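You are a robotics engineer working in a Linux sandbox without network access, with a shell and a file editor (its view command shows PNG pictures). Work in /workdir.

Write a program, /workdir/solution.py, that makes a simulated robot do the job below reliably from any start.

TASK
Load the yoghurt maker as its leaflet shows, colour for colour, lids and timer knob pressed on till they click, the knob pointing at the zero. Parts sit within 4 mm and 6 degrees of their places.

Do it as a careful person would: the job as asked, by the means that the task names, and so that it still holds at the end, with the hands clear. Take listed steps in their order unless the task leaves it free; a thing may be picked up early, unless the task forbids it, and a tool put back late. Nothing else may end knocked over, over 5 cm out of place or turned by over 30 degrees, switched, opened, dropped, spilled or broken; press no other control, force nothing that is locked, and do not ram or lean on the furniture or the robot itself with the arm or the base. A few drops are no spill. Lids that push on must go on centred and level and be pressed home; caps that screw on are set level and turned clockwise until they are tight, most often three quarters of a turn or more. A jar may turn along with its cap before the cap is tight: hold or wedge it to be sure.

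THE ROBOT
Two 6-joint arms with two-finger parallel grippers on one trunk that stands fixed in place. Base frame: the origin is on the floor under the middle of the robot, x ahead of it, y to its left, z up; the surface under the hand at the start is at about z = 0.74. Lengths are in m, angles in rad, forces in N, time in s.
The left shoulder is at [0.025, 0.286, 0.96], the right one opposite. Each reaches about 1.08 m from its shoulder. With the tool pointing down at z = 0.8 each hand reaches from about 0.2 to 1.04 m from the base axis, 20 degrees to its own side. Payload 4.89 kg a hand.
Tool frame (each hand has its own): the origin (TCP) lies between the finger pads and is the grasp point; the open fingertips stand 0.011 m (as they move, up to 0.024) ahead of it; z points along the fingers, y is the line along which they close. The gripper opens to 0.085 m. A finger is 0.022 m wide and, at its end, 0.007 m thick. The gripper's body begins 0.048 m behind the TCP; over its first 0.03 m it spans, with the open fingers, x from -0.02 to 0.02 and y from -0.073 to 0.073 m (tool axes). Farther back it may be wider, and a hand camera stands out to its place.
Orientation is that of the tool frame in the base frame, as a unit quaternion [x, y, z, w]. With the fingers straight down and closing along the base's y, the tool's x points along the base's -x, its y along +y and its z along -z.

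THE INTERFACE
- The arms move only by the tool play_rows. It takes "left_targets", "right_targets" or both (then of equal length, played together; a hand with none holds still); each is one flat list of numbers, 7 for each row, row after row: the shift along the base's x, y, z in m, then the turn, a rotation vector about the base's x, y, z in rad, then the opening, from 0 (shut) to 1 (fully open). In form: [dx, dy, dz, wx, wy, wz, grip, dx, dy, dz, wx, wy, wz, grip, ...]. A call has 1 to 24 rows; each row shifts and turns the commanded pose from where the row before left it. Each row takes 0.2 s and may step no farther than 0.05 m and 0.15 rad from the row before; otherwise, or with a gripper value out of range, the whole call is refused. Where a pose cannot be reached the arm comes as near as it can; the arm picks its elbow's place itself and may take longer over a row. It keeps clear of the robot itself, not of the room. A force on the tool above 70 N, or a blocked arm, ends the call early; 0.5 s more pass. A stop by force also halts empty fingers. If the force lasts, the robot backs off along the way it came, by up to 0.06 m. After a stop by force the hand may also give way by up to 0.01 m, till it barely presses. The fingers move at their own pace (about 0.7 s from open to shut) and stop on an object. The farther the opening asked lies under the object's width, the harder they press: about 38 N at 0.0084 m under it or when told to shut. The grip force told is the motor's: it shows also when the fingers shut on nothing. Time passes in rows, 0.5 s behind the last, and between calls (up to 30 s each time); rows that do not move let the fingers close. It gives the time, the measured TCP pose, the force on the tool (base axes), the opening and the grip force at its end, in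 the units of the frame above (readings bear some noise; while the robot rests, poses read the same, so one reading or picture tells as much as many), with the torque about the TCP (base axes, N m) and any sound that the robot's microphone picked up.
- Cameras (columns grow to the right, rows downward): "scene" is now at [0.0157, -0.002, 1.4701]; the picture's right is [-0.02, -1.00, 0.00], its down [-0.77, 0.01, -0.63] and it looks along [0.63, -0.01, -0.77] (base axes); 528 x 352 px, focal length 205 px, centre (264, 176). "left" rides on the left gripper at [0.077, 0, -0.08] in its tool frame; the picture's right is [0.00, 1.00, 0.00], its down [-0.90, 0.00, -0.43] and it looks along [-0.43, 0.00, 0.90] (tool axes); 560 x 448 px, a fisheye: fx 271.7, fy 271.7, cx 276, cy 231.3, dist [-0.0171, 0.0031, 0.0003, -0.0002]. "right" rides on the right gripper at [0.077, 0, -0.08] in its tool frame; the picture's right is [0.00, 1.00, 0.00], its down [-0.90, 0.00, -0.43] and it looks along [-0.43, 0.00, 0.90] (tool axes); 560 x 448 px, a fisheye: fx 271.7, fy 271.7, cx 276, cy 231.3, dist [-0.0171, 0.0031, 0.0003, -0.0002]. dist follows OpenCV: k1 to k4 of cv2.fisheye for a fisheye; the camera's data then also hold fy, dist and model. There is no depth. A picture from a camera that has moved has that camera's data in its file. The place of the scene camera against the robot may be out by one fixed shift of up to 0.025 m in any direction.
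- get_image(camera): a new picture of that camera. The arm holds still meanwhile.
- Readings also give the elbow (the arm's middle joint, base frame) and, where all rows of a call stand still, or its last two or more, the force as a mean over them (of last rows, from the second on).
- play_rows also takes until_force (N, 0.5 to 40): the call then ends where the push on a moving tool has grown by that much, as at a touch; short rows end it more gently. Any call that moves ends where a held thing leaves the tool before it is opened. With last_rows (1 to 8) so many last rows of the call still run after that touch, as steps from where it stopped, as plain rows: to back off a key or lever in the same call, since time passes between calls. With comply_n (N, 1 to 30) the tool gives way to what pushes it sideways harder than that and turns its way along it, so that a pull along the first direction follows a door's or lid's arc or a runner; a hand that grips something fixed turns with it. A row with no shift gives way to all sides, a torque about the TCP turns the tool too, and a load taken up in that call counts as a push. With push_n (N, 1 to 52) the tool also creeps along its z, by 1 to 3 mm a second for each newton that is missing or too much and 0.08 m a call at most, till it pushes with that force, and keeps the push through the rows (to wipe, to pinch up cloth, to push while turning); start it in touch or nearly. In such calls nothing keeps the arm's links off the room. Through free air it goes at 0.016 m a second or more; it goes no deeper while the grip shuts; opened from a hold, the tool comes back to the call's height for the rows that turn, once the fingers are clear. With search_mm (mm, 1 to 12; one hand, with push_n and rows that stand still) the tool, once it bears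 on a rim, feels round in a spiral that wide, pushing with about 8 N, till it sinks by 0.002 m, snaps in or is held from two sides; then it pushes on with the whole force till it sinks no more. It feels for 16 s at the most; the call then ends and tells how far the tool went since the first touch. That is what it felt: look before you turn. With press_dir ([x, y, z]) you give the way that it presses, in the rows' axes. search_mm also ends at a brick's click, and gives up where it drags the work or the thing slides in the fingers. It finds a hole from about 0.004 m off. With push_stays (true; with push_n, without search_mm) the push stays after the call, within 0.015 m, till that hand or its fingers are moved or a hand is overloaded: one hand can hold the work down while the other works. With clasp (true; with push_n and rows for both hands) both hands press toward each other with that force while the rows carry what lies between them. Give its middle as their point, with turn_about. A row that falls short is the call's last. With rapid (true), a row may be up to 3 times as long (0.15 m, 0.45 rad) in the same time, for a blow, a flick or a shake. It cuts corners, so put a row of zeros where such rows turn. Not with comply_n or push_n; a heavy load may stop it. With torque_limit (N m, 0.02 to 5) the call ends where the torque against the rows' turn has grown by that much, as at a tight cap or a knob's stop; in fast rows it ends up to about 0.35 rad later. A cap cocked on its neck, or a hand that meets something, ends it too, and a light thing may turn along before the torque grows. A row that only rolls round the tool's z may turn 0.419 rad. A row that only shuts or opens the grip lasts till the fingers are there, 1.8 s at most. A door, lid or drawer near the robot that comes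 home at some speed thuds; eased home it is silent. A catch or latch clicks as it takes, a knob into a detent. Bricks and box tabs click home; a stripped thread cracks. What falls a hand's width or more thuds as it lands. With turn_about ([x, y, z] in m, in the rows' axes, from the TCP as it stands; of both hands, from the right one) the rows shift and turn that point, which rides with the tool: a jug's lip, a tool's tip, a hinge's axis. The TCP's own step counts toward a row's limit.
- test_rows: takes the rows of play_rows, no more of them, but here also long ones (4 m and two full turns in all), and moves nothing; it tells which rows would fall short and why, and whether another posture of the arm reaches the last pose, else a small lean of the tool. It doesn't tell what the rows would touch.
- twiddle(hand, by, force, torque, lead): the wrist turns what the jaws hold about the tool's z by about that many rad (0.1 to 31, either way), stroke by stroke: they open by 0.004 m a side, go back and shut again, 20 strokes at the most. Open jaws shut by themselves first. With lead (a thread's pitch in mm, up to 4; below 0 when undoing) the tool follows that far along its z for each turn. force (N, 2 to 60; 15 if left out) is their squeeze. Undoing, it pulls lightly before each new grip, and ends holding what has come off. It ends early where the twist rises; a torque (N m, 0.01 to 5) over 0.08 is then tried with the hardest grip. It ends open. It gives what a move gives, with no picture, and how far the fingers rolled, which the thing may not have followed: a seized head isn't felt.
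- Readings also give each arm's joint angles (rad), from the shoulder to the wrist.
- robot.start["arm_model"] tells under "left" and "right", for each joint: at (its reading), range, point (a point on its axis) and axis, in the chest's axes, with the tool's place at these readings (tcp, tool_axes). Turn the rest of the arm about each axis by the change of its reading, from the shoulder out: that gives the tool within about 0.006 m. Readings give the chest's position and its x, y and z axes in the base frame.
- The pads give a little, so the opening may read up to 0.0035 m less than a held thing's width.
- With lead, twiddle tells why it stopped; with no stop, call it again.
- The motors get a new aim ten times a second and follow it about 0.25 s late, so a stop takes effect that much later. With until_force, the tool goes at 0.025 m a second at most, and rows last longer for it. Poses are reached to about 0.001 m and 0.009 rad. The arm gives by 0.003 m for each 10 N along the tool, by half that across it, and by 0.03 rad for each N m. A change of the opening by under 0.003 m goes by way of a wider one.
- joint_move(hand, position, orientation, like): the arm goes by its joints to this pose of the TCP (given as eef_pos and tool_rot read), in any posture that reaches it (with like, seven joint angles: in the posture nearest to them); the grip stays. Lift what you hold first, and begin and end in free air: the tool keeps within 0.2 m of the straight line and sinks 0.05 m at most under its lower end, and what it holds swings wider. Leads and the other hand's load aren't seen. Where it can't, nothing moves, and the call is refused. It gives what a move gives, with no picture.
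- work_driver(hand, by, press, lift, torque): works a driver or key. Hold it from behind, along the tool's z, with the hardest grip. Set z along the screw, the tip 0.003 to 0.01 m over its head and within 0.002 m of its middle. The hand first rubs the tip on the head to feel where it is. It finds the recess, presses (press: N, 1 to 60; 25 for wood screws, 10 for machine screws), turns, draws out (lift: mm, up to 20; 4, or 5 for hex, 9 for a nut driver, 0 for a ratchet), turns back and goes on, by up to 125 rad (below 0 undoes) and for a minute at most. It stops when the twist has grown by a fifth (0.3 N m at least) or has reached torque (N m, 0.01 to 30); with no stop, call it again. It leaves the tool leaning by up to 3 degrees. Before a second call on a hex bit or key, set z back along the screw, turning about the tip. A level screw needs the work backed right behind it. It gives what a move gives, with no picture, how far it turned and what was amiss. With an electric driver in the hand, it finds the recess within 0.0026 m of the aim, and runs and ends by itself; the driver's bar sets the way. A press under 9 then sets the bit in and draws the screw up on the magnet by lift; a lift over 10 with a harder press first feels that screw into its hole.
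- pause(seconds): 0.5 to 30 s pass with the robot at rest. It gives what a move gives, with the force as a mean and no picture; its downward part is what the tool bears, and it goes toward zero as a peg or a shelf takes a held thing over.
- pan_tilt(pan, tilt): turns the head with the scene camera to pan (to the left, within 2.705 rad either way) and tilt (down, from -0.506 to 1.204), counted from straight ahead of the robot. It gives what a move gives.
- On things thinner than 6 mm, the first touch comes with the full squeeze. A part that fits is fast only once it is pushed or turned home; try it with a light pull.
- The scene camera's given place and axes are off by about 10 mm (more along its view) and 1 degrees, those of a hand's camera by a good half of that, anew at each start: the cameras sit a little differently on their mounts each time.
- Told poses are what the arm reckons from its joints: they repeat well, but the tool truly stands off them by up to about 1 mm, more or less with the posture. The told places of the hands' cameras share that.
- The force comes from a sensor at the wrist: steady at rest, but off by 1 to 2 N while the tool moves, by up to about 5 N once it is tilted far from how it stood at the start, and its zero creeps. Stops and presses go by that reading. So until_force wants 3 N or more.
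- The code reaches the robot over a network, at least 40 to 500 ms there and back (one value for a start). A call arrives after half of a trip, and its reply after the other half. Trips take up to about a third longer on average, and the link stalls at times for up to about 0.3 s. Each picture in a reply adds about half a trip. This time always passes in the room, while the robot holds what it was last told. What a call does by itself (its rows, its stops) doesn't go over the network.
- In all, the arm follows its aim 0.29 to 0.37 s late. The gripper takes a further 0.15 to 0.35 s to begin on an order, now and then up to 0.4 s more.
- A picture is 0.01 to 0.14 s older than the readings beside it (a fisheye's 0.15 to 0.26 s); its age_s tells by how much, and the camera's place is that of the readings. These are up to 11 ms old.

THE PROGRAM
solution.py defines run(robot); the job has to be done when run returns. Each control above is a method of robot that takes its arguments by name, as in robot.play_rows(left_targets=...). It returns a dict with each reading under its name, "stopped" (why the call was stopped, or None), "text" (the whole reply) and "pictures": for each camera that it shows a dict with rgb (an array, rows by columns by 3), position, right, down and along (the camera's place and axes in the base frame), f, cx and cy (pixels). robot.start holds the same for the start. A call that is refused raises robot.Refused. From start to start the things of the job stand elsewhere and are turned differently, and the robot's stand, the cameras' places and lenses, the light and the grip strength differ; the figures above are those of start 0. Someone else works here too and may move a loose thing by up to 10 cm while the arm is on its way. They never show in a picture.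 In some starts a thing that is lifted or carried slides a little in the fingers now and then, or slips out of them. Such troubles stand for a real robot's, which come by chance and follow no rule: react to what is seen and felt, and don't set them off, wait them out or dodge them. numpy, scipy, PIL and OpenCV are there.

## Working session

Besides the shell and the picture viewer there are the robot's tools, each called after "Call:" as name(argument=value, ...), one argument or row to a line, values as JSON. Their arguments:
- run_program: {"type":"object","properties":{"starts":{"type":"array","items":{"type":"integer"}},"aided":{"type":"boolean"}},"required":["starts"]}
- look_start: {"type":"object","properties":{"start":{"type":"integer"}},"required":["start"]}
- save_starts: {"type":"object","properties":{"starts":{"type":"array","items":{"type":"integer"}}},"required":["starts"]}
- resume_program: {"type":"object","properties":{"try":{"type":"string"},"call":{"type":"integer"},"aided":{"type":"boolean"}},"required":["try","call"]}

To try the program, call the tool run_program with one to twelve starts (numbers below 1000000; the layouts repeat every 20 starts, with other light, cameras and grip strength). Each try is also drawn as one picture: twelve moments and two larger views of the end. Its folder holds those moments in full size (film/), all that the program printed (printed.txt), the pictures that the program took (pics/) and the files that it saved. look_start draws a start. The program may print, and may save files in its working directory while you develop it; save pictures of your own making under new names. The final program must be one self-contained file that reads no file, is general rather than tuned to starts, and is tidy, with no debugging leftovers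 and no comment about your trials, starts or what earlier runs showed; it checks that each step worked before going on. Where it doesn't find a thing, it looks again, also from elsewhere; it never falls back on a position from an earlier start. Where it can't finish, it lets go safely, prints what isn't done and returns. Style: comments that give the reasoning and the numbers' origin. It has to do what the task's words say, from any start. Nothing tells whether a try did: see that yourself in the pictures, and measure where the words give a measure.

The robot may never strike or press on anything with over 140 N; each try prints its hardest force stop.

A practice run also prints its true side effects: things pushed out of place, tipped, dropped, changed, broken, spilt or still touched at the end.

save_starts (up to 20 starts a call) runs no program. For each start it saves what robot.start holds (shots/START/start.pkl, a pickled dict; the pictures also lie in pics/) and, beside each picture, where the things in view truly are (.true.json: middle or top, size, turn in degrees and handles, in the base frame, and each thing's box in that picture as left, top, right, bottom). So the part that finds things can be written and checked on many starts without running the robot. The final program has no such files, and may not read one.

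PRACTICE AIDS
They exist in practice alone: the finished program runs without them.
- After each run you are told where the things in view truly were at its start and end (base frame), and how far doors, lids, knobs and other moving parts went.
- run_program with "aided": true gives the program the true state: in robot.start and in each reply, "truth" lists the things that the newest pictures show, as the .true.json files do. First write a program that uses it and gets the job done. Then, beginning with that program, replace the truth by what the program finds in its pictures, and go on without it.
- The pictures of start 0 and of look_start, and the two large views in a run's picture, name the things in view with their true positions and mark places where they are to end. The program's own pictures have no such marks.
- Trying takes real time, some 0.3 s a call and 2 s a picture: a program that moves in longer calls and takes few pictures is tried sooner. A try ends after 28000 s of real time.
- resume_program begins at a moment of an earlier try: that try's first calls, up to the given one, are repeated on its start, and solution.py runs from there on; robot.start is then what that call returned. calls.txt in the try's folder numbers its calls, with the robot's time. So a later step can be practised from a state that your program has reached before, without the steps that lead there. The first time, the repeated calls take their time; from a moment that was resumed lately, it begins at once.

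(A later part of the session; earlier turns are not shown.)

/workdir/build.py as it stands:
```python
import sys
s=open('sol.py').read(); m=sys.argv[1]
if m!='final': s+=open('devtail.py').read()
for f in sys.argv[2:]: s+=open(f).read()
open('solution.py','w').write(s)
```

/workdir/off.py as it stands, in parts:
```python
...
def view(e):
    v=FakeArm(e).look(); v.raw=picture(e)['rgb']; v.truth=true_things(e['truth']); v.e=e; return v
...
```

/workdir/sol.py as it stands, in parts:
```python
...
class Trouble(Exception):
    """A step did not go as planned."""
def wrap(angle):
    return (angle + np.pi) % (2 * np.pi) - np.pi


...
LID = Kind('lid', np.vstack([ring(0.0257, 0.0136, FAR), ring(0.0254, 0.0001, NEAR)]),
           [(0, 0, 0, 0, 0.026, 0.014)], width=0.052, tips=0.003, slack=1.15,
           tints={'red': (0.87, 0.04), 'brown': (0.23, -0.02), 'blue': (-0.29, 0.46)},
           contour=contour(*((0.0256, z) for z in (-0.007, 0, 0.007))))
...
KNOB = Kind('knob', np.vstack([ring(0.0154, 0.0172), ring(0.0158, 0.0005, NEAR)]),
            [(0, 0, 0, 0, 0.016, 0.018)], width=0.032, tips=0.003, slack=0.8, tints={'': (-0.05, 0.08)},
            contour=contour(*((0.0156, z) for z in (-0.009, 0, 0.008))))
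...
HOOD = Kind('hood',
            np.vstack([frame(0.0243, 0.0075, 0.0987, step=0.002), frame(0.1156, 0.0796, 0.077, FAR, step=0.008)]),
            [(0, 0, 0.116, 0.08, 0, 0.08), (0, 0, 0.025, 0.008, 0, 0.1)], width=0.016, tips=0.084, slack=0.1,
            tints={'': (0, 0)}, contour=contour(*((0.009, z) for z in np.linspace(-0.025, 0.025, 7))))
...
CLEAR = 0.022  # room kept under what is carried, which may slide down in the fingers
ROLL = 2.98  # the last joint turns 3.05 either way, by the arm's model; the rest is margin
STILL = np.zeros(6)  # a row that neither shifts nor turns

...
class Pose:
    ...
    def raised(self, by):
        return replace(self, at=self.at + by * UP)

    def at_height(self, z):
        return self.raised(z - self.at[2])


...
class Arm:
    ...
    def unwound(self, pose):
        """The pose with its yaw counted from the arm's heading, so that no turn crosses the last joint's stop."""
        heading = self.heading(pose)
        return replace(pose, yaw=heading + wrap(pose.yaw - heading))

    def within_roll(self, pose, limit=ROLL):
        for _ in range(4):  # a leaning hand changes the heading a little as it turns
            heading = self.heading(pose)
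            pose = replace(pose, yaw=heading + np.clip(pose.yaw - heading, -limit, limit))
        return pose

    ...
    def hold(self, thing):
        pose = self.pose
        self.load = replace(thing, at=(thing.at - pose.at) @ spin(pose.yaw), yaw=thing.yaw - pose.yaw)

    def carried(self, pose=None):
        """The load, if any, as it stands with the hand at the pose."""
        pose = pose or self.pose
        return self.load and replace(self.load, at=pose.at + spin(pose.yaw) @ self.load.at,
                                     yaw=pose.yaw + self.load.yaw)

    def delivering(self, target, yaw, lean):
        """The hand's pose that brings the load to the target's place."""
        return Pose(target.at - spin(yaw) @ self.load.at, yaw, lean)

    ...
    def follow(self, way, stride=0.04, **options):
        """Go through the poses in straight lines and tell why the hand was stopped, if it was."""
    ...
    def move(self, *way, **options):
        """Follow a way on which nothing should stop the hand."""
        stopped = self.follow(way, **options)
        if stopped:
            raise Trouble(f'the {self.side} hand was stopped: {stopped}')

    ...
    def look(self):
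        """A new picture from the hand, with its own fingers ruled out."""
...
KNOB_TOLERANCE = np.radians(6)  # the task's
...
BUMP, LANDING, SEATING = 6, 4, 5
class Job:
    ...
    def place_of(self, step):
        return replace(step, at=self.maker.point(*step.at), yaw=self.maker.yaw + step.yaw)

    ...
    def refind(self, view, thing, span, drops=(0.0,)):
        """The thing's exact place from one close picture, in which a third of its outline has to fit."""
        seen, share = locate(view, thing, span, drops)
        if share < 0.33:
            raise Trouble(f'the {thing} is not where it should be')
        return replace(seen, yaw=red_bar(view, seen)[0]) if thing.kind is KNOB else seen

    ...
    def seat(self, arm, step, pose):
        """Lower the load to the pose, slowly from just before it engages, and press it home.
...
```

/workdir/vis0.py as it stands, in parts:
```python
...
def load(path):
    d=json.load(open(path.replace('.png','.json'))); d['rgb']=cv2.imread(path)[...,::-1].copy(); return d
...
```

```bash
cd /workdir; sed -n 860,1299p sol.py
```

```text
            # The white console gives the colour cast of this camera and this light.
            console = self.maker.point(0, SHAFT[1], 0) + frame(0.11, 0.018, CONSOLE)[:, :3] @ spin(self.maker.yaw).T
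            arm.cast += tint(views, console)
        self.backdrop = replace(self.maker, kind=BACKDROP)

    def survey(self):
        """Find the maker and all parts that are still to go in."""
        views = []
        for spots in VIEWPOINTS:
            for arm in sorted(self.arms, key=lambda a: a is not self.active):
                arm.grip(OPEN)
                views += [self.look_from(arm, -arm.sign * x, y, 0.31) for x, y in spots]
            self.recognise(views)
            if not self.missing():
                break
        if self.bounds is None:
            local = [self.backdrop.local(point) for thing in (self.maker, *self.loose) for point in thing.shell()]
            self.bounds = np.min(local, 0)[:2], np.max(local, 0)[:2]
        for part in self.missing():
            self.look_for(part, views)

    def missing(self):
        wanted = [step for step in STEPS if step not in self.done]
        for thing in self.loose + [fallen.part for fallen in self.fallen]:
            wanted.remove(next(step for step in wanted if str(step) == str(thing)))
        return wanted

    def recognise(self, views):
        """Find the maker, which may have been moved by 0.1, and the parts that stand on the table."""
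        self.loose, self.fallen = [], []
        rough = best_maker(search(views, MAKER, self.maker.at, 0.12, around(self.maker.yaw, 30, 2), least=0.2))
        self.maker = fit(views, rough, 'xyr', [replace(step, at=rough.point(*step.at)) for step in self.done])[0]
        for kind in (POT, HOOD, LID, KNOB):  # the tall ones first, as their feet could pass for the flat ones
            wanted = [step.colour for step in STEPS if step.kind is kind and step not in self.done]
            found = self.find(views, kind, len(wanted))
            if kind is KNOB:
                found = [replace(knob, yaw=red_bar(nearest_first(views, knob)[0], knob)[0]) for knob in found]
            if kind in (POT, LID) and found:
                found = self.coloured(views, found, wanted)
            for thing in found:
                if overturned(views, thing, self.things()):
                    self.fallen.append(Fallen(thing, thing.at + kind.height / 2 * UP, -UP))
                else:
                    self.loose.append(thing)

    def find(self, views, kind, count):
        """Up to count things of the kind, on free table within 0.45 of the maker."""
        if not count:
            return []
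        yaws, cell = (around(0, 90, 3), 0.003) if kind is HOOD else ((0.0,), 0.002)
        taken = self.things()
        roughs = [thing for _, thing in search(views, kind, self.maker.point(0, 0.06, 0), 0.45, yaws, cell, 0.25)
                  if distances(thing.at[None], taken)[0].min() > 0.01]
        fits = sorted((fit(views, rough, 'xyr' if kind is HOOD else 'xy') for rough in roughs[:count + 6]),
                      key=lambda item: -item[1])
        return [thing for thing, share in fits[:count] if share > 0.46]  # chance edges fit less than half

    def coloured(self, views, found, colours):
        """The things with the colours shared out among them, which is safer than judging each alone."""
        kind = found[0].kind
        face = np.vstack([ring(radius, kind.outline[0, 2], count=12)[:, :3] for radius in (0.005, 0.01, 0.015)])
        tints = [tint(views, thing.at + face, [t for t in self.things() + found if t is not thing]) for thing in found]
        costs = [[np.sum((seen - kind.tints[colour]) ** 2) for colour in colours] for seen in tints]
        return [replace(found[i], colour=colours[j]) for i, j in zip(*linear_sum_assignment(costs))]

    def look_for(self, part, views):
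        """Look for a missing part lying any way round, on the table or on other things."""
        (left, front), (right, back) = self.bounds[0] - 0.03, self.bounds[1] + 0.03
        lowest = HOOD.tips if part.kind is HOOD else part.kind.thickness / 2
        points = np.mgrid[left:right:0.007, front:back:0.007, lowest:lowest + 0.12:0.007].reshape(3, -1).T
        points = self.backdrop.at + points @ spin(self.backdrop.yaw).T
        sunk = TRAY - WELL_FLOOR if part.kind in (POT, LID) else 0  # these may stick in a well
        solids = [replace(self.maker, at=self.maker.at - sunk * UP), *self.things()[1:]]
        for view, twin in product(views, solids):
            if str(twin) == str(part):
                view.cover(twin.shell())
        fallen, score = find_fallen(views, part, points, solids)
        if score > 0.26:  # what other things' edges make up by chance stays under a quarter
            self.fallen.append(fallen)

    def refind(self, view, thing, span, drops=(0.0,)):
        """The thing's exact place from one close picture, in which a third of its outline has to fit."""
        seen, share = locate(view, thing, span, drops)
        if share < 0.33:
            raise Trouble(f'the {thing} is not where it should be')
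        return replace(seen, yaw=red_bar(view, seen)[0]) if thing.kind is KNOB else seen

    # Choosing a hold

    def strain(self, arm, pose, lift, gap, things):
        """How awkward the pose is for the arm; infinite if it cannot take it and lift from it.

        The weights rank the drawbacks: worst is less than 15 mm of room, then less than 25 mm of reach to spare,
        then a lean, a last joint near its stop and a change of hands.
        """
        over = pose.at_height(max(HOVER, pose.at[2] + lift))
        (reach, roll, _), (reach_over, _, _) = arm.posture(pose), arm.posture(over)
        reach = min(reach, reach_over)
        if reach < 0.004 or roll < 0.005:
            return np.inf
        body = arm.body(pose, gap)
        room = (np.maximum(*distances(body, things)) - body[:, 3:]).min(0)
        if room.min() < 0.001 or arm.headroom(pose) < 0:
            return np.inf
        return (4 * np.sum(np.maximum(1 - room / 0.015, 0) ** 2) + 3 * max(1 - reach / 0.025, 0) ** 2
                + 2 * abs(pose.lean) + 0.1 * (ROLL - roll) + max(0.75 - roll / 0.3, 0) + 0.3 * (arm is not self.active))

    def effort(self, arm, thing, yaw, lean, things, play):
        """The strain of holding the thing so, with the fingers open by play more than its width."""
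        lift = max(0.045, ENTRY[thing.kind] + CLEAR)
        return self.strain(arm, holding_pose(thing, yaw, lean), lift, thing.kind.width + play, things)

    def direct_plan(self, thing, target, but):
        """The easiest single hold from thing to target: its cost, the arm, the yaws at both ends and the lean.

        A round part may be turned freely on the way; the knob and the hood have to end turned as their targets.
        What is pressed on needs an upright hand, and so does the look at a pot in the fingers.
        """
        things, plans = self.things(but), [(np.inf,)]
        keyed = thing.kind in (KNOB, HOOD)
        yaws = thing.yaw + np.array([0, np.pi]) if thing.kind is HOOD else YAWS
        ends = yaws + (target.yaw - thing.yaw) if keyed else yaws
        for arm, lean in product(self.arms, LEANS[:5] if thing.kind is HOOD else (0.0,)):
            take = np.array([self.effort(arm, thing, yaw, lean, things, ROOMY) for yaw in yaws])
            # The camera is wanted over the maker's middle, so that it sees the wells past the load.
            put = np.array([self.effort(arm, target, yaw, lean, things, TIGHT)
                            + 8 * apart(target.at - CAMERA_AHEAD * spin(yaw)[:, 0], self.maker.at) for yaw in ends])
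            i, j = ((take + put).argmin(),) * 2 if keyed else (take.argmin(), put.argmin())
            plans.append((take[i] + put[j], arm, yaws[i], ends[j], lean))
        return min(plans, key=lambda plan: plan[0])

    def best_grasp(self, thing, things):
        """The easiest hold of any kind on the thing: its cost, the arm, the yaw and the lean."""
        yaws = thing.yaw + np.array([0, np.pi]) if thing.kind is HOOD else YAWS
        return min(((self.effort(arm, thing, yaw, lean, things, ROOMY), arm, yaw, lean)
                    for arm in self.arms for lean in LEANS for yaw in yaws), key=lambda grasp: grasp[0])

    def free_spots(self, thing, others):
        """Places for the thing, well within the table; the near ones with 35 mm of room for fingers come first."""
        (left, front), (right, back) = self.bounds[0] + 0.07, self.bounds[1] - 0.07
        spots = [replace(thing, at=self.backdrop.point(x, y, 0))
                 for x in np.arange(left, right, 0.02) for y in np.arange(front, back, 0.02)]
        shells = np.vstack([other.shell() for other in others])
        rooms = [min(distances(spot.shell(), others)[0].min(), distances(shells, [spot])[0].min()) for spot in spots]
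        costs = [apart(spot.at, thing.at) + 10 * max(0.035 - room, 0) for spot, room in zip(spots, rooms)]
        return [spots[i] for i in np.argsort(costs) if rooms[i] > 0.012]

    def handy(self, thing):
        """Whether the thing is well within the 0.92 that an upright hand reaches."""
        return min(apart(thing.at, arm.base) for arm in self.arms) < 0.86

    # Handling upright parts

    def pick(self, arm, thing, yaw, lean):
        """Take the thing, looking at it from above and again between the fingers, as it may have been moved."""
        self.use(arm)
        arm.grip(thing.kind.width + ROOMY)
        pose = holding_pose(thing, yaw, lean)
        arm.travel(pose.at_height(max(HOVER, pose.at[2] + 0.06)), self.things())
        seen = self.refind(arm.look(), thing, 0.012)
        if thing.kind is HOOD:
            yaw += wrap(seen.yaw - thing.yaw)
        pose = holding_pose(seen, yaw, lean)
        arm.move(pose.at_height(arm.pose.at[2]))
        arm.move(pose, stride=0.01, until_force=BUMP)
        seen = self.refind(arm.look(), seen, 0.006)
        if apart(holding_pose(seen, yaw, lean).at, pose.at) > 0.001:
            arm.move(holding_pose(seen, yaw, lean))
        across = pose.axes[:, 1]  # along this line the closing fingers centre the thing
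        centred = replace(seen, at=seen.at + across * ((arm.pose.at - seen.at) @ across))
        self.close_on(arm, centred, thing.kind.width, 0.003)
        self.loose.remove(thing)
        self.origin = seen, yaw
        arm.move(arm.pose.raised(0.015), stride=0.01)

    def close_on(self, arm, thing, width, doubt):
        """Grip with the full squeeze, and check the opening, which reads 1 mm less as the pads give."""
        arm.grip(width - 0.012)
        if abs(arm.reading('finger_gap') - width + 0.001) > doubt:
            raise Trouble(f'the fingers did not close on the {thing}')
        arm.hold(thing)

    def release(self, arm, play=TIGHT):
        """Open the fingers, rise straight off the load and tell where it was left."""
        thing = arm.carried()
        arm.grip(arm.reading('finger_gap') + play)
        arm.load = self.origin = None
        arm.move(arm.pose.at_height(max(HOVER, arm.pose.at[2] + 0.05)), stride=0.02)
        return thing

    def set_down(self, arm, spot, yaw):
        pose = arm.delivering(spot, yaw, arm.pose.lean)
        arm.travel(pose.raised(CLEAR), self.things(), self.over_table)
        arm.follow([pose.raised(-0.006)], stride=0.003, until_force=LANDING)
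        thing = self.release(arm)
        self.loose.append(replace(thing, at=np.array([*thing.at[:2], TABLE])))
        return self.loose[-1]

    def shift(self, thing, suits):
        """Move the thing to the first free spot that suits, and tell where it then stands."""
        things = self.things(thing)
        cost, arm, yaw, lean = self.best_grasp(thing, things)
        turns = (0.0,) if thing.kind is HOOD else around(0, 60, 10)
        for spot in self.free_spots(thing, things) if cost < np.inf else ():
            cost, turn = min((self.effort(arm, spot, yaw + turn, lean, things, TIGHT) + abs(turn), turn)
                             for turn in turns)
            spot = replace(spot, yaw=spot.yaw + turn)
            if cost < np.inf and suits(spot):
                self.pick(arm, thing, yaw, lean)
                return self.set_down(arm, spot, yaw + turn)
        raise Trouble(f'the {thing} cannot be shifted')

    def bring_near(self, thing, target):
        """Fetch a thing that no upright hand gets at, first moving aside a part that is in the way."""
        if np.isinf(self.best_grasp(thing, self.things(thing))[0]):
            for other in sorted(self.loose, key=lambda other: apart(other.at, thing.at))[1:]:
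                rest = self.things(thing, other)
                if self.best_grasp(thing, rest)[0] < np.inf:
                    # A cost of 6 is a steep lean with room to spare.
                    self.shift(other, lambda spot: self.handy(spot) and self.best_grasp(thing, [*rest, spot])[0] < 6)
                    break
        return self.shift(thing, lambda spot: self.handy(spot) and self.direct_plan(spot, target, thing)[0] < np.inf)

    def check_load(self, arm, view):
        """See that the load is still there, and where it has slid to in the fingers."""
        held = arm.carried()
        seen = self.refind(view, held, 0.007, (0, 0.004, 0.008, 0.012))
        if held.kind in (POT, HOOD) and apart(seen.at, held.at) < 0.008:
            # Their small tops tell the distance poorly. So of the line of sight, the point is taken that lies
            # nearest to a plain slide downward.
            sight = seen.at + held.kind.height * UP - view.at
            seen = replace(seen, at=seen.at + sight * ((held.at - seen.at)[:2] @ sight[:2]) / (sight[:2] @ sight[:2]))
        arm.hold(seen)
        if held.kind is not HOOD:
            view.cover(seen.shell())

    def check_maker(self, view):
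        """Measure the maker in the same picture as the load, so that the arm's own errors cancel."""
        matches = search([view], MAKER, self.maker.at, 0.016, around(self.maker.yaw, 4, 1), least=0.1)
        roughs = [self.maker, *(rough for _, rough in matches[:1])]
        maker, share = max((fit([view], rough, 'xyr', self.things()[2:]) for rough in roughs), key=lambda item: item[1])
        if share < 0.35:
            raise Trouble('the maker is not where it was')
        self.maker = maker

    def insert(self, arm, step, yaw, lean):
        """Bring the load to its place, seat it and let go."""
        kind, target = step.kind, self.place_of(step)
        pose = arm.delivering(target, yaw, lean)
        # From 0.87 up the camera has the whole tray in view.
        arm.travel(pose.at_height(max(0.87, pose.at[2] + ENTRY[kind] + CLEAR)), self.things(), self.over_table)
        view = arm.look()
        self.check_load(arm, view)
        self.check_maker(view)
        target = self.place_of(step)
        if kind in (KNOB, HOOD):
            error = wrap(target.yaw - arm.load.yaw - yaw)
            yaw += error if kind is KNOB else wrap(2 * error) / 2  # the hood fits either way round
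        pose = arm.delivering(target, yaw, lean)
        arm.move(pose.at_height(arm.pose.at[2]))
        self.seat(arm, step, pose)
        self.release(arm)
        if kind in (POT, HOOD):  # these give no click, so they are checked by eye
            self.refind(arm.look(), target, 0.004)
        self.done.append(step)
        if kind is KNOB:  # once it has clicked it is fast on its shaft, and must not be forced round
            error = abs(wrap(red_bar(arm.look(), target)[0] - target.yaw))
            if error > KNOB_TOLERANCE:
                self.faults.append(f'the knob points {np.degrees(error):.0f} degrees off the zero')

    def seat(self, arm, step, pose):
        """Lower the load to the pose, slowly from just before it engages, and press it home.

        In a press the hand gives way to a sideways push above the force sensor's 2 N of doubt, so that the
        parts' chamfers centre the load instead of shoving the maker.
        """
        def short():
            return arm.pose.at[2] - pose.at[2]

        arm.clicked = False
        arm.follow([pose.raised(min(ENTRY[step.kind], TRAY - WELL_FLOOR) + 0.004)], stride=0.01, until_force=BUMP)
        arm.follow([pose.raised(-0.005)], stride=0.003, until_force=SEATING)
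        clicks = step.kind in (LID, KNOB)
        for force in (10, 18):  # no more than the pads hold by friction, about 20 N
            if clicks and not arm.clicked:
                arm.play([STILL] * 6, push_n=force, comply_n=2)
        if step.kind is POT and short() > 0.004:
            arm.play([STILL] * 12, push_n=10, comply_n=2)
        # A load that has slid in the fingers leaves the hand a little high; on the tray's top it is 0.022 short.
        if not clicks and short() > 0.015:
            arm.play([STILL] * 2, push_n=10, search_mm=6, press_dir=[0, 0, -1])
        if short() > 0.015 or (clicks and not arm.clicked):
            raise Trouble(f'the {step} did not go home')

    def do(self, step):
        """Put in whichever of the fitting parts is the easiest to handle."""
        target = self.place_of(step)
        options = [thing for thing in self.loose if str(thing) == str(step)]
        if not options:
            raise Trouble(f'no {step} stands ready')
        if step.kind is HOOD:
            target = replace(target, yaw=options[0].yaw + wrap(2 * (target.yaw - options[0].yaw)) / 2)
        plan, thing = min(((self.direct_plan(t, target, t), t) for t in options),
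                          key=lambda option: (option[0][0], apart(option[1].at, target.at)))
        if np.isinf(plan[0]):
            thing = self.bring_near(thing, target)
            plan = self.direct_plan(thing, target, thing)
            if np.isinf(plan[0]):
                raise Trouble(f'no hand can bring the {thing} to its place')
        _, arm, yaw, end, lean = plan
        self.pick(arm, thing, yaw, lean)
        self.insert(arm, step, end, lean)

    # Standing up what has fallen

    def fallen_grasps(self, fallen):
        """Holds on a fallen part, each with its width and with the leans (and their costs) at which to let go.

        Held across its axis, a part is stood up by a change of lean. Where the hand cannot lean so far, the part
        is, at a high cost, only laid on its side, or a pot is taken by its ends and moved into the open; a later
        round then stands it up. Deep holds and small leans cost least.
        """
        kind, axis = fallen.part.kind, fallen.axis
        for yaw in YAWS:
            ahead, across, _ = spin(yaw).T
            askew, tilt = abs(axis @ across), np.arctan2(axis @ ahead, axis[2])
            if askew < (0.05 if kind is HOOD else 0.3):
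                width, cost = kind.width, 8 * askew
                # Laying the axis level is all that the hood's handle needs, and of no use for a lid.
                turns = [(tilt - np.sign(tilt) * np.pi / 2, 0 if kind is HOOD else 25)] * (kind is not LID)
                turns += [(tilt, 0), (tilt - np.sign(tilt) * 2 * np.pi, 0)] * (kind is not HOOD)
            elif askew > 0.98 and kind is POT:
                width, cost, turns = kind.height, 0, [(0, 22)]
            else:
                continue
            for lean, depth in product(np.radians(np.arange(-70, 46, 5)), (0.01, 0.003, -0.002, -0.005)):
                z = Pose(fallen.middle, yaw, lean).axes[:, 2]
                tips = fallen.middle + depth * z
                tips[2] = max(tips[2], TABLE + 0.003 + 0.011 * abs(np.sin(lean)))
                ends = [(cost + extra - 100 * depth + 8 * abs(lean + turn - end) + 2 * abs(end), end)
                        for turn, extra in turns for end in np.radians(np.arange(-70, 56, 5))
                        if abs(lean + turn - end) < kind.slack]
                if ends:
                    yield Pose(tips - fingertip(width) * z, yaw, lean), width, ends

    def plan_rescue(self, fallen):
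        """The cheapest hold with a free spot to go to: the arm, the pose to take, the width, the pose to let go."""
        things, kind, bulk = self.things(fallen), fallen.part.kind, fallen.bulk()
        plans = []
        for (take, width, ends), arm in product(self.fallen_grasps(fallen), self.arms):
            strain = self.strain(arm, take, 0.1, width + ROOMY, things)
            plans += [(cost + strain, arm, take, width, lean) for cost, lean in ends if strain < np.inf]
        spots, tried = self.free_spots(replace(bulk, yaw=self.maker.yaw), things)[:60:4], set()
        for _, arm, take, width, lean in sorted(plans, key=lambda plan: plan[0]):
            if (arm, lean) in tried:
                continue
            tried.add((arm, lean))
            offset = (take.at - fallen.middle) @ take.axes
            height = 0.09 if kind is HOOD else bulk.kind.height / 2 - 0.004  # of the handle's or the part's middle
            yaws = take.yaw + self.maker.yaw - bulk.yaw + np.array([0, np.pi]) if kind is HOOD else YAWS[::3]
            puts = [Pose(spot.at + height * UP + Pose(spot.at, yaw, lean).axes @ offset, yaw, lean)
                    for spot in spots for yaw in yaws]
            # A hand that lies low may stop up to 25 mm short, to keep its housing off the table.
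            puts = [put.raised(np.clip(0.001 - arm.headroom(put), 0, 0.025)) for put in puts]
            strains = [self.strain(arm, put, 0.1, width + ROOMY, things) + 5 * apart(put.at, take.at) for put in puts]
            if min(strains, default=np.inf) < np.inf:
                return arm, take, width, puts[np.argmin(strains)]
        raise Trouble(f'the fingers cannot get at the fallen {fallen.part}')

    def rescue(self, fallen):
        arm, take, width, put = self.plan_rescue(fallen)
        things, bulk = self.things(fallen), fallen.bulk()
        self.use(arm)
        arm.grip(width + ROOMY)
        arm.travel(take.at_height(max(HOVER, take.at[2] + 0.06)), self.things())
        arm.move(take, stride=0.01, until_force=BUMP)
        self.close_on(arm, bulk, width, 0.006)
        self.fallen.remove(fallen)
        arm.travel(put.raised(CLEAR), things, self.over_table)
        arm.follow([put.raised(-min(0.025, arm.headroom(put)))], stride=0.003, until_force=LANDING)
        self.release(arm, ROOMY)

    # The course of the job

    def let_go(self):
        """Put back what the fingers still hold, or failing that lower it till it rests, and rise clear."""
        arm = self.active
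        if arm.load and arm.reading('finger_gap') > arm.gap + 0.005:  # empty fingers would have closed further
            if self.origin:
                origin, self.origin = self.origin, None
                self.set_down(arm, *origin)
            else:
                arm.follow([arm.pose.at_height(TABLE + 0.02)], stride=0.005, until_force=LANDING)
        arm.load = self.origin = None
        arm.grip(arm.reading('finger_gap') + TIGHT)
        arm.follow([arm.pose.at_height(max(HOVER, arm.pose.at[2]))], stride=0.02)

    def take_stock(self):
        """With empty hands, see where everything is and stand up what has fallen, which may take several rounds."""
        self.let_go()
        self.survey()
        for _ in range(3):
            if self.fallen:
                self.rescue(self.fallen[0])
                self.survey()

    def persist(self, step):
        for attempt in range(ATTEMPTS):
            try:
                if attempt or not self.done:
                    self.take_stock()
                return self.do(step)
            except Trouble as trouble:
                print(f'Trouble on the way to putting in the {step}: {trouble}.')
        raise Trouble(f'the {step} could not be put in')

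    def withdraw(self):
        """Let go and take the hand away; a second round lowers a load that could not be put back."""
        for _ in range(2):
            try:
                if self.active:
                    self.let_go()
                return self.use(None)
            except Trouble as trouble:
                print(f'Trouble in withdrawing: {trouble}.')
        self.faults.append(f'the {self.active.side} hand is still over the table')

    def work(self):
        try:
            self.begin()
            for step in STEPS:  # they build on each other, so none is skipped
                self.persist(step)
        except Trouble as trouble:
            self.faults += [str(trouble), 'still out: ' + ', '.join(str(s) for s in STEPS if s not in self.done)]
        self.withdraw()
        print(f'Not done: {"; ".join(self.faults)}.' if self.faults else 'The yoghurt maker is loaded.')


def run(robot):
    Job(robot).work()
```

```bash
cd /workdir; cp sol.py sol_v4.py; python3 - <<'E'
s=open('sol.py').read()
old="""        arm.follow([pose.raised(-0.005)], stride=0.003, until_force=SEATING)
        clicks = step.kind in (LID, KNOB)
"""
new="""        if step.kind is KNOB:  # it turns freely on its shaft till it clicks, in the last 2 mm
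            arm.follow([pose.raised(0.005)], stride=0.003, until_force=SEATING)
            self.aim_pointer(arm, self.place_of(step))
            pose = arm.pose.at_height(pose.at[2])
        arm.follow([pose.raised(-0.005)], stride=0.003, until_force=SEATING)
        clicks = step.kind in (LID, KNOB)
"""
assert old in s
s=s.replace(old,new)
old="""    def do(self, step):
"""
new='''    def aim_pointer(self, arm, target):
        """Turn the held knob to the zero, as it may have twisted in the fingers since the last look."""
        for _ in range(4):
            seen = self.refind(arm.look(), arm.carried(), 0.007, (0, 0.004))
            error = wrap(target.yaw - seen.yaw)
            if abs(error) < KNOB_TOLERANCE / 2.5 or arm.clicked:
                return
            arm.hold(seen)
            arm.move(arm.within_roll(arm.delivering(seen, arm.pose.yaw + error, 0.0), ROLL_STOP))
        raise Trouble('the knob cannot be turned to the zero')

    def do(self, step):
'''
s=s.replace(old,new)
old="""ROLL = 2.98  # the last joint turns 3.05 either way, by the arm's model; the rest is margin
"""
new="""ROLL, ROLL_STOP = 2.98, 3.03  # the last joint's planned and utmost turn; by the arm's model it ends at 3.05
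"""
assert old in s
s=s.replace(old,new)
old="""        pose = arm.delivering(target, yaw, lean)
        arm.move(pose.at_height(arm.pose.at[2]))
        self.seat(arm, step, pose)
"""
print(old in s)
open('sol.py','w').write(s)
E
grep -n "unwound" sol.py; cat devtail.py; cat kn.py; ls -d */ | head -80
```

```text
True
600:        return self.unwound(Pose(np.array(self.reading('eef_pos')), yaw, lean))
607:    def unwound(self, pose):
696:        corners = [self.pose, *map(self.unwound, way)]
733:        start, goal = self.pose, self.unwound(goal)
829:        arm.travel(arm.within_roll(arm.unwound(pose), 2.8), self.things())


# ======================= development wrapper =======================
import pickle, traceback, time as _time, sys as _sys
KINDS={'yoghurt pot':POT,'pot lid':LID,'timer knob':KNOB,'clear hood':HOOD,'yoghurt maker':MAKER}
def true_things(truth):
    out=[]
    for t in (truth['things'] if isinstance(truth,dict) else truth or []):
        for n,k in KINDS.items():
            if t['name'].endswith(n) and 'centre' in t:
                yaw=np.radians(t['yaw'])+(np.pi if k is KNOB else 0); c=np.array(t['centre'],float)
                at=c-[0,0,t['size'][2]/2]
                if k is MAKER: at=np.array([*(c+spin(yaw)@[0,0.027,0])[:2],TABLE])
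                th=Thing(k,at,yaw,t['name'].split()[0] if k in(POT,LID) else ''); object.__setattr__(th,'tilt',t.get('tilt',0)); out.append(th)
    return out
def plain(t): return t and (t.kind.name,t.at.tolist(),float(t.yaw),t.colour)
LEAFLET=False
class Spy:
    Refused=Exception
    def __init__(s,robot): s.r=robot; s.start=robot.start; s.n=0; s.log=[]; s.truth=true_things(robot.start.get('truth')); s.known={}; s.job=None; s.Refused=robot.Refused; s.calls=[]
    def __getattr__(s,name):
        def call(**kw):
            r=getattr(s.r,name)(**kw); s.n+=1
            f=_sys._getframe(1); stack=[]
            while f: stack.append(f.f_code.co_name); f=f.f_back
            stack=[x for x in stack if x not in('call','send','play','follow','move','look','work','run','<module>','<listcomp>')][:3]
            if name=='get_image':
                s.truth=true_things(r.get('truth')); arm=s.job.active
                if 'survey' in stack: s.calls+=[f'   # odd {t} {t.at.round(3)} tilt {t.tilt}' for t in s.truth if t.tilt>4 or (t.at[2]>0.743 and not any(x.kind is t.kind and np.linalg.norm(s.job.place_of(x).at-t.at)<0.004 for x in s.job.done))]
                s.log.append(dict(n=s.n,cam=kw['camera'],stack=stack,truth=r.get('truth'),mount=arm and arm.mount,cast=arm and arm.cast.copy(),pose=arm and (arm.pose.at,arm.pose.yaw,arm.pose.lean),gap=arm and arm.reading('finger_gap'),
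                    load=plain(arm and arm.carried()),maker=plain(s.job.maker),done=[STEPS.index(x) for x in s.job.done],loose=[plain(t) for t in s.job.loose]))
            elif name=='test_rows':
                if 'every row' not in r['text']: s.calls.append('   # TEST FAIL '+'/'.join(stack)+' '+r['text'][:200]); print('test:',r['text'][:110])
            elif name=='play_rows':
                h='left' if 'left_targets' in kw else 'right'
                heard=[l for l in r['text'].split('\n') if 'heard' in l]
                s.calls.append(f"{s.n} t={r['time']:.0f} {h[0]} {'/'.join(stack)} rows={len(kw[h+'_targets'])//7} {[(k,v) for k,v in kw.items() if 'targets' not in k]} pos={r[h+'_eef_pos']} F={r[h+'_wrist_force']} gap={r[h+'_finger_gap']} {r[h+'_grasp_force']} q={np.round(r[h+'_joint angles'],1)[[0,3,4,5,6]]} {r['stopped'] or ''} {heard or ''}")
            return r
        return call
def near(spy,thing):
    c=[t for t in spy.truth if t.kind is thing.kind]
    return min(c,key=lambda t:np.linalg.norm(t.at-thing.at)) if c else None
def diff(a,b): return f'{np.round((a.at-b.at)*1000,1)}'+(f' {np.degrees(wrap(2*(a.yaw-b.yaw))/2 if a.kind is HOOD else wrap(a.yaw-b.yaw)):.1f}deg' if a.kind in(HOOD,KNOB,MAKER) else '')
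class Dev(Job):
    def note(s,*a): s.robot.calls.append('   # '+' '.join(map(str,a)))
    def look_from(s,*a):
        v=super().look_from(*a); v.truth=s.robot.truth; return v
    def begin(s):
        super().begin()
        if LEAFLET:
            a=s.active; p=Pose(s.maker.point(0,0.1,0.24),s.maker.yaw+np.pi/2,0.55)
            while a.posture(p)[0]<0.02: p=replace(p,at=p.at+0.01*(a.base-p.at)*[1,1,0])
            a.travel(p,s.things()); a.look()
    def take_stock(s):
        s.note('RECOVER'); super().take_stock()
    def rescue(s,f):
        s.note('RESCUE',f.part); pr=s.plan_rescue
        def plan(f):
            a,take,w,put=r=pr(f); print(' rescue',f.part,a.side,w,round(np.degrees(take.lean)),round(np.degrees(put.lean))); return r
        s.plan_rescue=plan
        try: super().rescue(f)
        finally: del s.plan_rescue
    def check_load(s,arm,view):
        super().check_load(arm,view); e=arm.carried(); t=near(s.robot,e)
        if t and np.linalg.norm(t.at-e.at)>0.003: s.note('VISION FAIL load',diff(e,t))
    def do(s,step):
        s.note('=====',STEPS.index(step),step); return super().do(step)
    def recognise(s,views):
        super().recognise(views); T=[]
        for v in views:
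            for t in v.truth:
                if t.kind is not MAKER and not any(o.kind is t.kind and apart(o.at,t.at)<0.01 for o in T): T.append(t)
        s.note('survey',len(views),'views; loose',len(s.loose),'done',len(s.done))
        for l in s.loose if T else ():
            t=min([t for t in T if t.kind is l.kind],key=lambda t:apart(t.at,l.at),default=None)
            if t is None or t.colour!=l.colour or np.linalg.norm(t.at-l.at)>0.005: s.note('FAIL recognise',l,l.at.round(3),t,t and diff(l,t))
    def refind(s,view,thing,span,drops=(0.0,)):
        t=near(s.robot,thing); e=None
        try: e=super().refind(view,thing,span,drops); return e
        finally:
            s.note('refind',thing,'prior-true',t and diff(thing,t),'est-true',e and t and diff(e,t),'tilt',t and t.tilt,'share %.2f'%LAST[0])
            if t and len(drops)>1 and (np.linalg.norm(t.at-thing.at)>0.003 or t.tilt>2): print('slid',len(s.done),thing,diff(t,thing),t.tilt)
            if t and ((e and (apart(e.at,t.at)>(0.008 if len(drops)>1 else 0.003))) or (not e and np.linalg.norm(t.at-thing.at)<span)): s.note('VISION FAIL')
    def check_maker(s,view):
        m=s.maker; t=near(s.robot,m); super().check_maker(view)
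        s.note('maker change',diff(s.maker,m),'est-true',t and diff(s.maker,t))
_ff=find_fallen
def find_fallen(views,part,*a):
    f,sc=_ff(views,part,*a); T=[t for v in views for t in v.truth if t.kind is part.kind]
    mid=lambda t:t.at+(0.09 if t.kind is HOOD else t.kind.height/2)*UP
    t=min(T,key=lambda t:np.linalg.norm(mid(t)-f.middle),default=None)
    print('fallen',part,'%.2f'%sc,f.middle.round(3),f.axis.round(2),t and (((f.middle-mid(t))*1000).round(),t.tilt)); return f,sc
LAST=[0]; _locate=locate
def locate(*a):
    r=_locate(*a); LAST[0]=r[1]; return r
def run(robot):
    spy=Spy(robot); job=spy.job=Dev(spy); t0=_time.time()
    if 'setup' in globals(): setup(job)
    try: job.work()
    except Exception: print(traceback.format_exc()[-300:])
    print('done',len(job.done),'calls',spy.n,'pics',len(spy.log),'fails',sum('FAIL' in c for c in spy.calls),'wall',round(_time.time()-t0),'cpu',round(_time.process_time()))
    pickle.dump(spy.log,open('log.pkl','wb')); open('trace.txt','w').write('\n'.join(spy.calls))

def run(robot):
    robot.start.setdefault('arm_model',{'left':{'point':[[0.06,0.42,0]]},'right':{'point':[[0.06,-0.42,0]]}})
    a=Arm(robot,'right'); a.gap=0.020
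    def show(tag):
        t=robot.get_image(camera='right')['truth']; t=t['things'] if isinstance(t,dict) else t
        m=[x for x in t if x['name']=='timer knob'][0]
        print(tag,a.reading('eef_pos'),round(np.degrees(a.pose.yaw),1),a.reading('wrist_force'),a.reading('wrist_torque'),m['centre'],m['yaw'],m.get('tilt'),a.clicked)
    show('start')
    for k in range(11):
        a.play([np.array([0,0,-0.0015,0,0,0]),STILL]); show(k)
        if a.clicked: break
pics/
runs/
shots/
start0/
v/
```

```bash
cd /workdir; python3 - <<'E'
s=open('sol.py').read()
old="""        pose = arm.delivering(target, yaw, lean)
        arm.move(pose.at_height(arm.pose.at[2]))
        self.seat(arm, step, pose)
"""
new="""        pose = arm.delivering(target, arm.within_roll(replace(pose, yaw=yaw), ROLL_STOP).yaw, lean)
        arm.move(pose.at_height(arm.pose.at[2]))
        self.seat(arm, step, pose)
"""
assert old in s
s=s.replace(old,new)
old="""        pose = arm.delivering(target, yaw, lean)
        # From 0.87 up the camera has the whole tray in view.
"""
new="""        pose = arm.unwound(arm.delivering(target, yaw, lean))
        # From 0.87 up the camera has the whole tray in view.
"""
assert old in s
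s=s.replace(old,new)
old="""        target = self.place_of(step)
        if kind in (KNOB, HOOD):
            error = wrap(target.yaw - arm.load.yaw - yaw)
"""
new="""        target, yaw = self.place_of(step), pose.yaw
        if kind in (KNOB, HOOD):
            error = wrap(target.yaw - arm.load.yaw - yaw)
"""
assert old in s
s=s.replace(old,new)
open('sol.py','w').write(s)
E
python3 build.py log; ls runs | tail -12; sed -n '/===== 12/,/===== 13/p' runs/031_start109/trace.txt | cut -c1-250
```

```text
027_start103
028_start101
029_start101
030_start101
031_start104
031_start105
031_start106
031_start107
031_start108
031_start109
032_start109
033_start109
   # ===== 12 knob
366 t=777 r grip/pick/shift rows=1 [] pos=[0.7152, -0.1214, 0.8901] F=[0.5, 0.3, -0.4] gap=0.0456 0.1 q=[0.2 1.4 2.  1.6 1.8]  
368 t=782 r travel/pick/shift rows=15 [] pos=[0.9328, -0.0296, 0.8897] F=[-1.7, -0.2, 0.5] gap=0.0456 0.0 q=[0.1 0.5 1.8 0.7 1.7]  
   # refind knob prior-true [ 0.2 -1.   0. ] -0.9deg est-true [-0.5 -1.3  0. ] 0.4deg tilt 0 share 1.00
370 t=784 r pick/shift/bring_near rows=2 [] pos=[0.9318, -0.0296, 0.8898] F=[-1.5, 0.1, 0.5] gap=0.0456 0.2 q=[0.1 0.5 1.8 0.7 1.7]  
371 t=790 r pick/shift/bring_near rows=14 [('until_force', 6)] pos=[0.9319, -0.0296, 0.7668] F=[-1.7, 0.2, 0.8] gap=0.0456 0.2 q=[0.1 0.5 2.  0.7 1.7]  
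   # refind knob prior-true [-0.5 -1.3  0. ] 0.4deg est-true [ 0.4 -0.8  0. ] -0.2deg tilt 0 share 0.40
373 t=792 r grip/close_on/pick rows=1 [] pos=[0.9319, -0.0296, 0.7669] F=[-1.9, -0.1, 1.1] gap=0.032 41.4 q=[0.1 0.5 2.  0.7 1.7]  
374 t=794 r pick/shift/bring_near rows=3 [] pos=[0.9319, -0.0294, 0.7817] F=[-1.8, -0.2, 0.3] gap=0.032 41.6 q=[0.1 0.5 2.  0.7 1.7]  
376 t=798 r travel/set_down/shift rows=15 [] pos=[0.859, -0.1581, 0.7887] F=[-1.7, 0.1, 0.5] gap=0.032 42.5 q=[-0.1  1.1  2.1  0.7  1.5]  
377 t=801 r set_down/shift/bring_near rows=11 [('until_force', 4)] pos=[0.8591, -0.158, 0.7669] F=[-2.0, 0.3, 1.3] gap=0.032 41.5 q=[-0.1  1.1  2.1  0.7  1.5] stopped in row 11 (right hand): the force on the tool changed by as much as was asked; the 
378 t=803 r grip/release/set_down rows=1 [] pos=[0.8591, -0.158, 0.7669] F=[-2.3, 0.3, 0.8] gap=0.0404 0.1 q=[-0.1  1.1  2.1  0.7  1.5]  
379 t=806 r release/set_down/shift rows=8 [] pos=[0.8589, -0.1581, 0.8897] F=[-1.8, 0.2, 0.0] gap=0.0404 0.1 q=[-0.1  1.1  1.9  0.7  1.5]  
380 t=807 r grip/pick/do rows=1 [] pos=[0.859, -0.1581, 0.8896] F=[-1.7, -0.1, 0.3] gap=0.0464 0.1 q=[-0.1  1.1  1.9  0.7  1.5]  
382 t=814 r travel/pick/do rows=24 [] pos=[0.6286, -0.2293, 0.8898] F=[0.5, 0.1, 0.1] gap=0.0464 0.1 q=[0.1 1.8 2.2 1.6 0.5]  
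383 t=819 r travel/pick/do rows=24 [] pos=[0.8234, -0.1589, 0.8898] F=[0.0, -0.2, 0.2] gap=0.0464 0.1 q=[ 0.2  1.   1.8  1.6 -1. ]  
384 t=821 r travel/pick/do rows=4 [] pos=[0.858, -0.1464, 0.8902] F=[0.0, 0.2, -0.3] gap=0.0464 0.0 q=[ 0.2  0.8  1.8  1.6 -1. ]  
   # refind knob prior-true [-0.1 -0.2  0. ] -0.4deg est-true [-0.1  0.1  0. ] -0.4deg tilt 0 share 0.91
386 t=823 r pick/do/do rows=2 [] pos=[0.8593, -0.1454, 0.8903] F=[0.1, 0.0, -0.1] gap=0.0464 0.0 q=[ 0.2  0.8  1.7  1.6 -1. ]  
387 t=829 r pick/do/do rows=14 [('until_force', 6)] pos=[0.8596, -0.146, 0.7672] F=[0.7, 0.2, 0.0] gap=0.0464 0.0 q=[ 0.2  0.9  2.   1.6 -1. ]  
   # refind knob prior-true [-0.1  0.1  0. ] -0.4deg est-true [0.3 0.  0. ] -0.2deg tilt 0 share 0.63
389 t=832 r grip/close_on/pick rows=1 [] pos=[0.8596, -0.146, 0.7673] F=[0.6, 0.1, -0.1] gap=0.032 42.3 q=[ 0.2  0.9  2.   1.6 -1. ]  
390 t=833 r pick/do/do rows=3 [] pos=[0.8597, -0.1467, 0.7823] F=[0.5, 0.0, -0.6] gap=0.032 42.0 q=[ 0.2  0.9  1.9  1.6 -1. ]  
392 t=840 r travel/insert/do rows=24 [] pos=[0.7775, -0.2349, 0.7894] F=[0.9, 0.3, -0.4] gap=0.032 42.0 q=[0.1 1.4 2.2 1.6 1.1]  
393 t=845 r travel/insert/do rows=18 [] pos=[0.6486, -0.1659, 0.8702] F=[0.5, 0.3, -0.5] gap=0.032 41.4 q=[0.2 1.7 2.2 1.6 2.2]  
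   # refind knob prior-true [ 0.3 -0.6 -0.1] -1.0deg est-true [ 0.5 -0.4  0.7] -0.9deg tilt 1 share 0.58
   # maker change [0.7 0.  0. ] -0.1deg est-true [-0.1 -0.5  0. ] -0.0deg
395 t=847 r insert/do/do rows=2 [] pos=[0.6496, -0.166, 0.87] F=[0.2, 0.3, -0.3] gap=0.032 41.9 q=[0.2 1.7 2.2 1.6 2.2]  
396 t=850 r seat/insert/do rows=7 [('until_force', 6)] pos=[0.6487, -0.1652, 0.8124] F=[0.5, 0.1, -0.2] gap=0.0316 42.2 q=[0.2 1.7 2.3 1.6 2.2]  
397 t=853 r seat/insert/do rows=8 [('until_force', 5)] pos=[0.6486, -0.1642, 0.7975] F=[1.8, 3.5, -1.7] gap=0.0316 41.9 q=[0.2 1.7 2.3 1.6 2.2] stopped in row 7 (right hand): the force on the tool changed by as much as was asked; the commanded pose n
398 t=855 r grip/release/insert rows=1 [] pos=[0.6487, -0.1642, 0.7975] F=[0.4, 0.2, 0.0] gap=0.0392 0.0 q=[0.2 1.7 2.3 1.6 2.2]  
399 t=857 r release/insert/do rows=6 [] pos=[0.6491, -0.1651, 0.8906] F=[0.6, 0.2, -0.4] gap=0.0396 0.1 q=[0.2 1.7 2.1 1.6 2.2]  
   # ===== 13 hood
```

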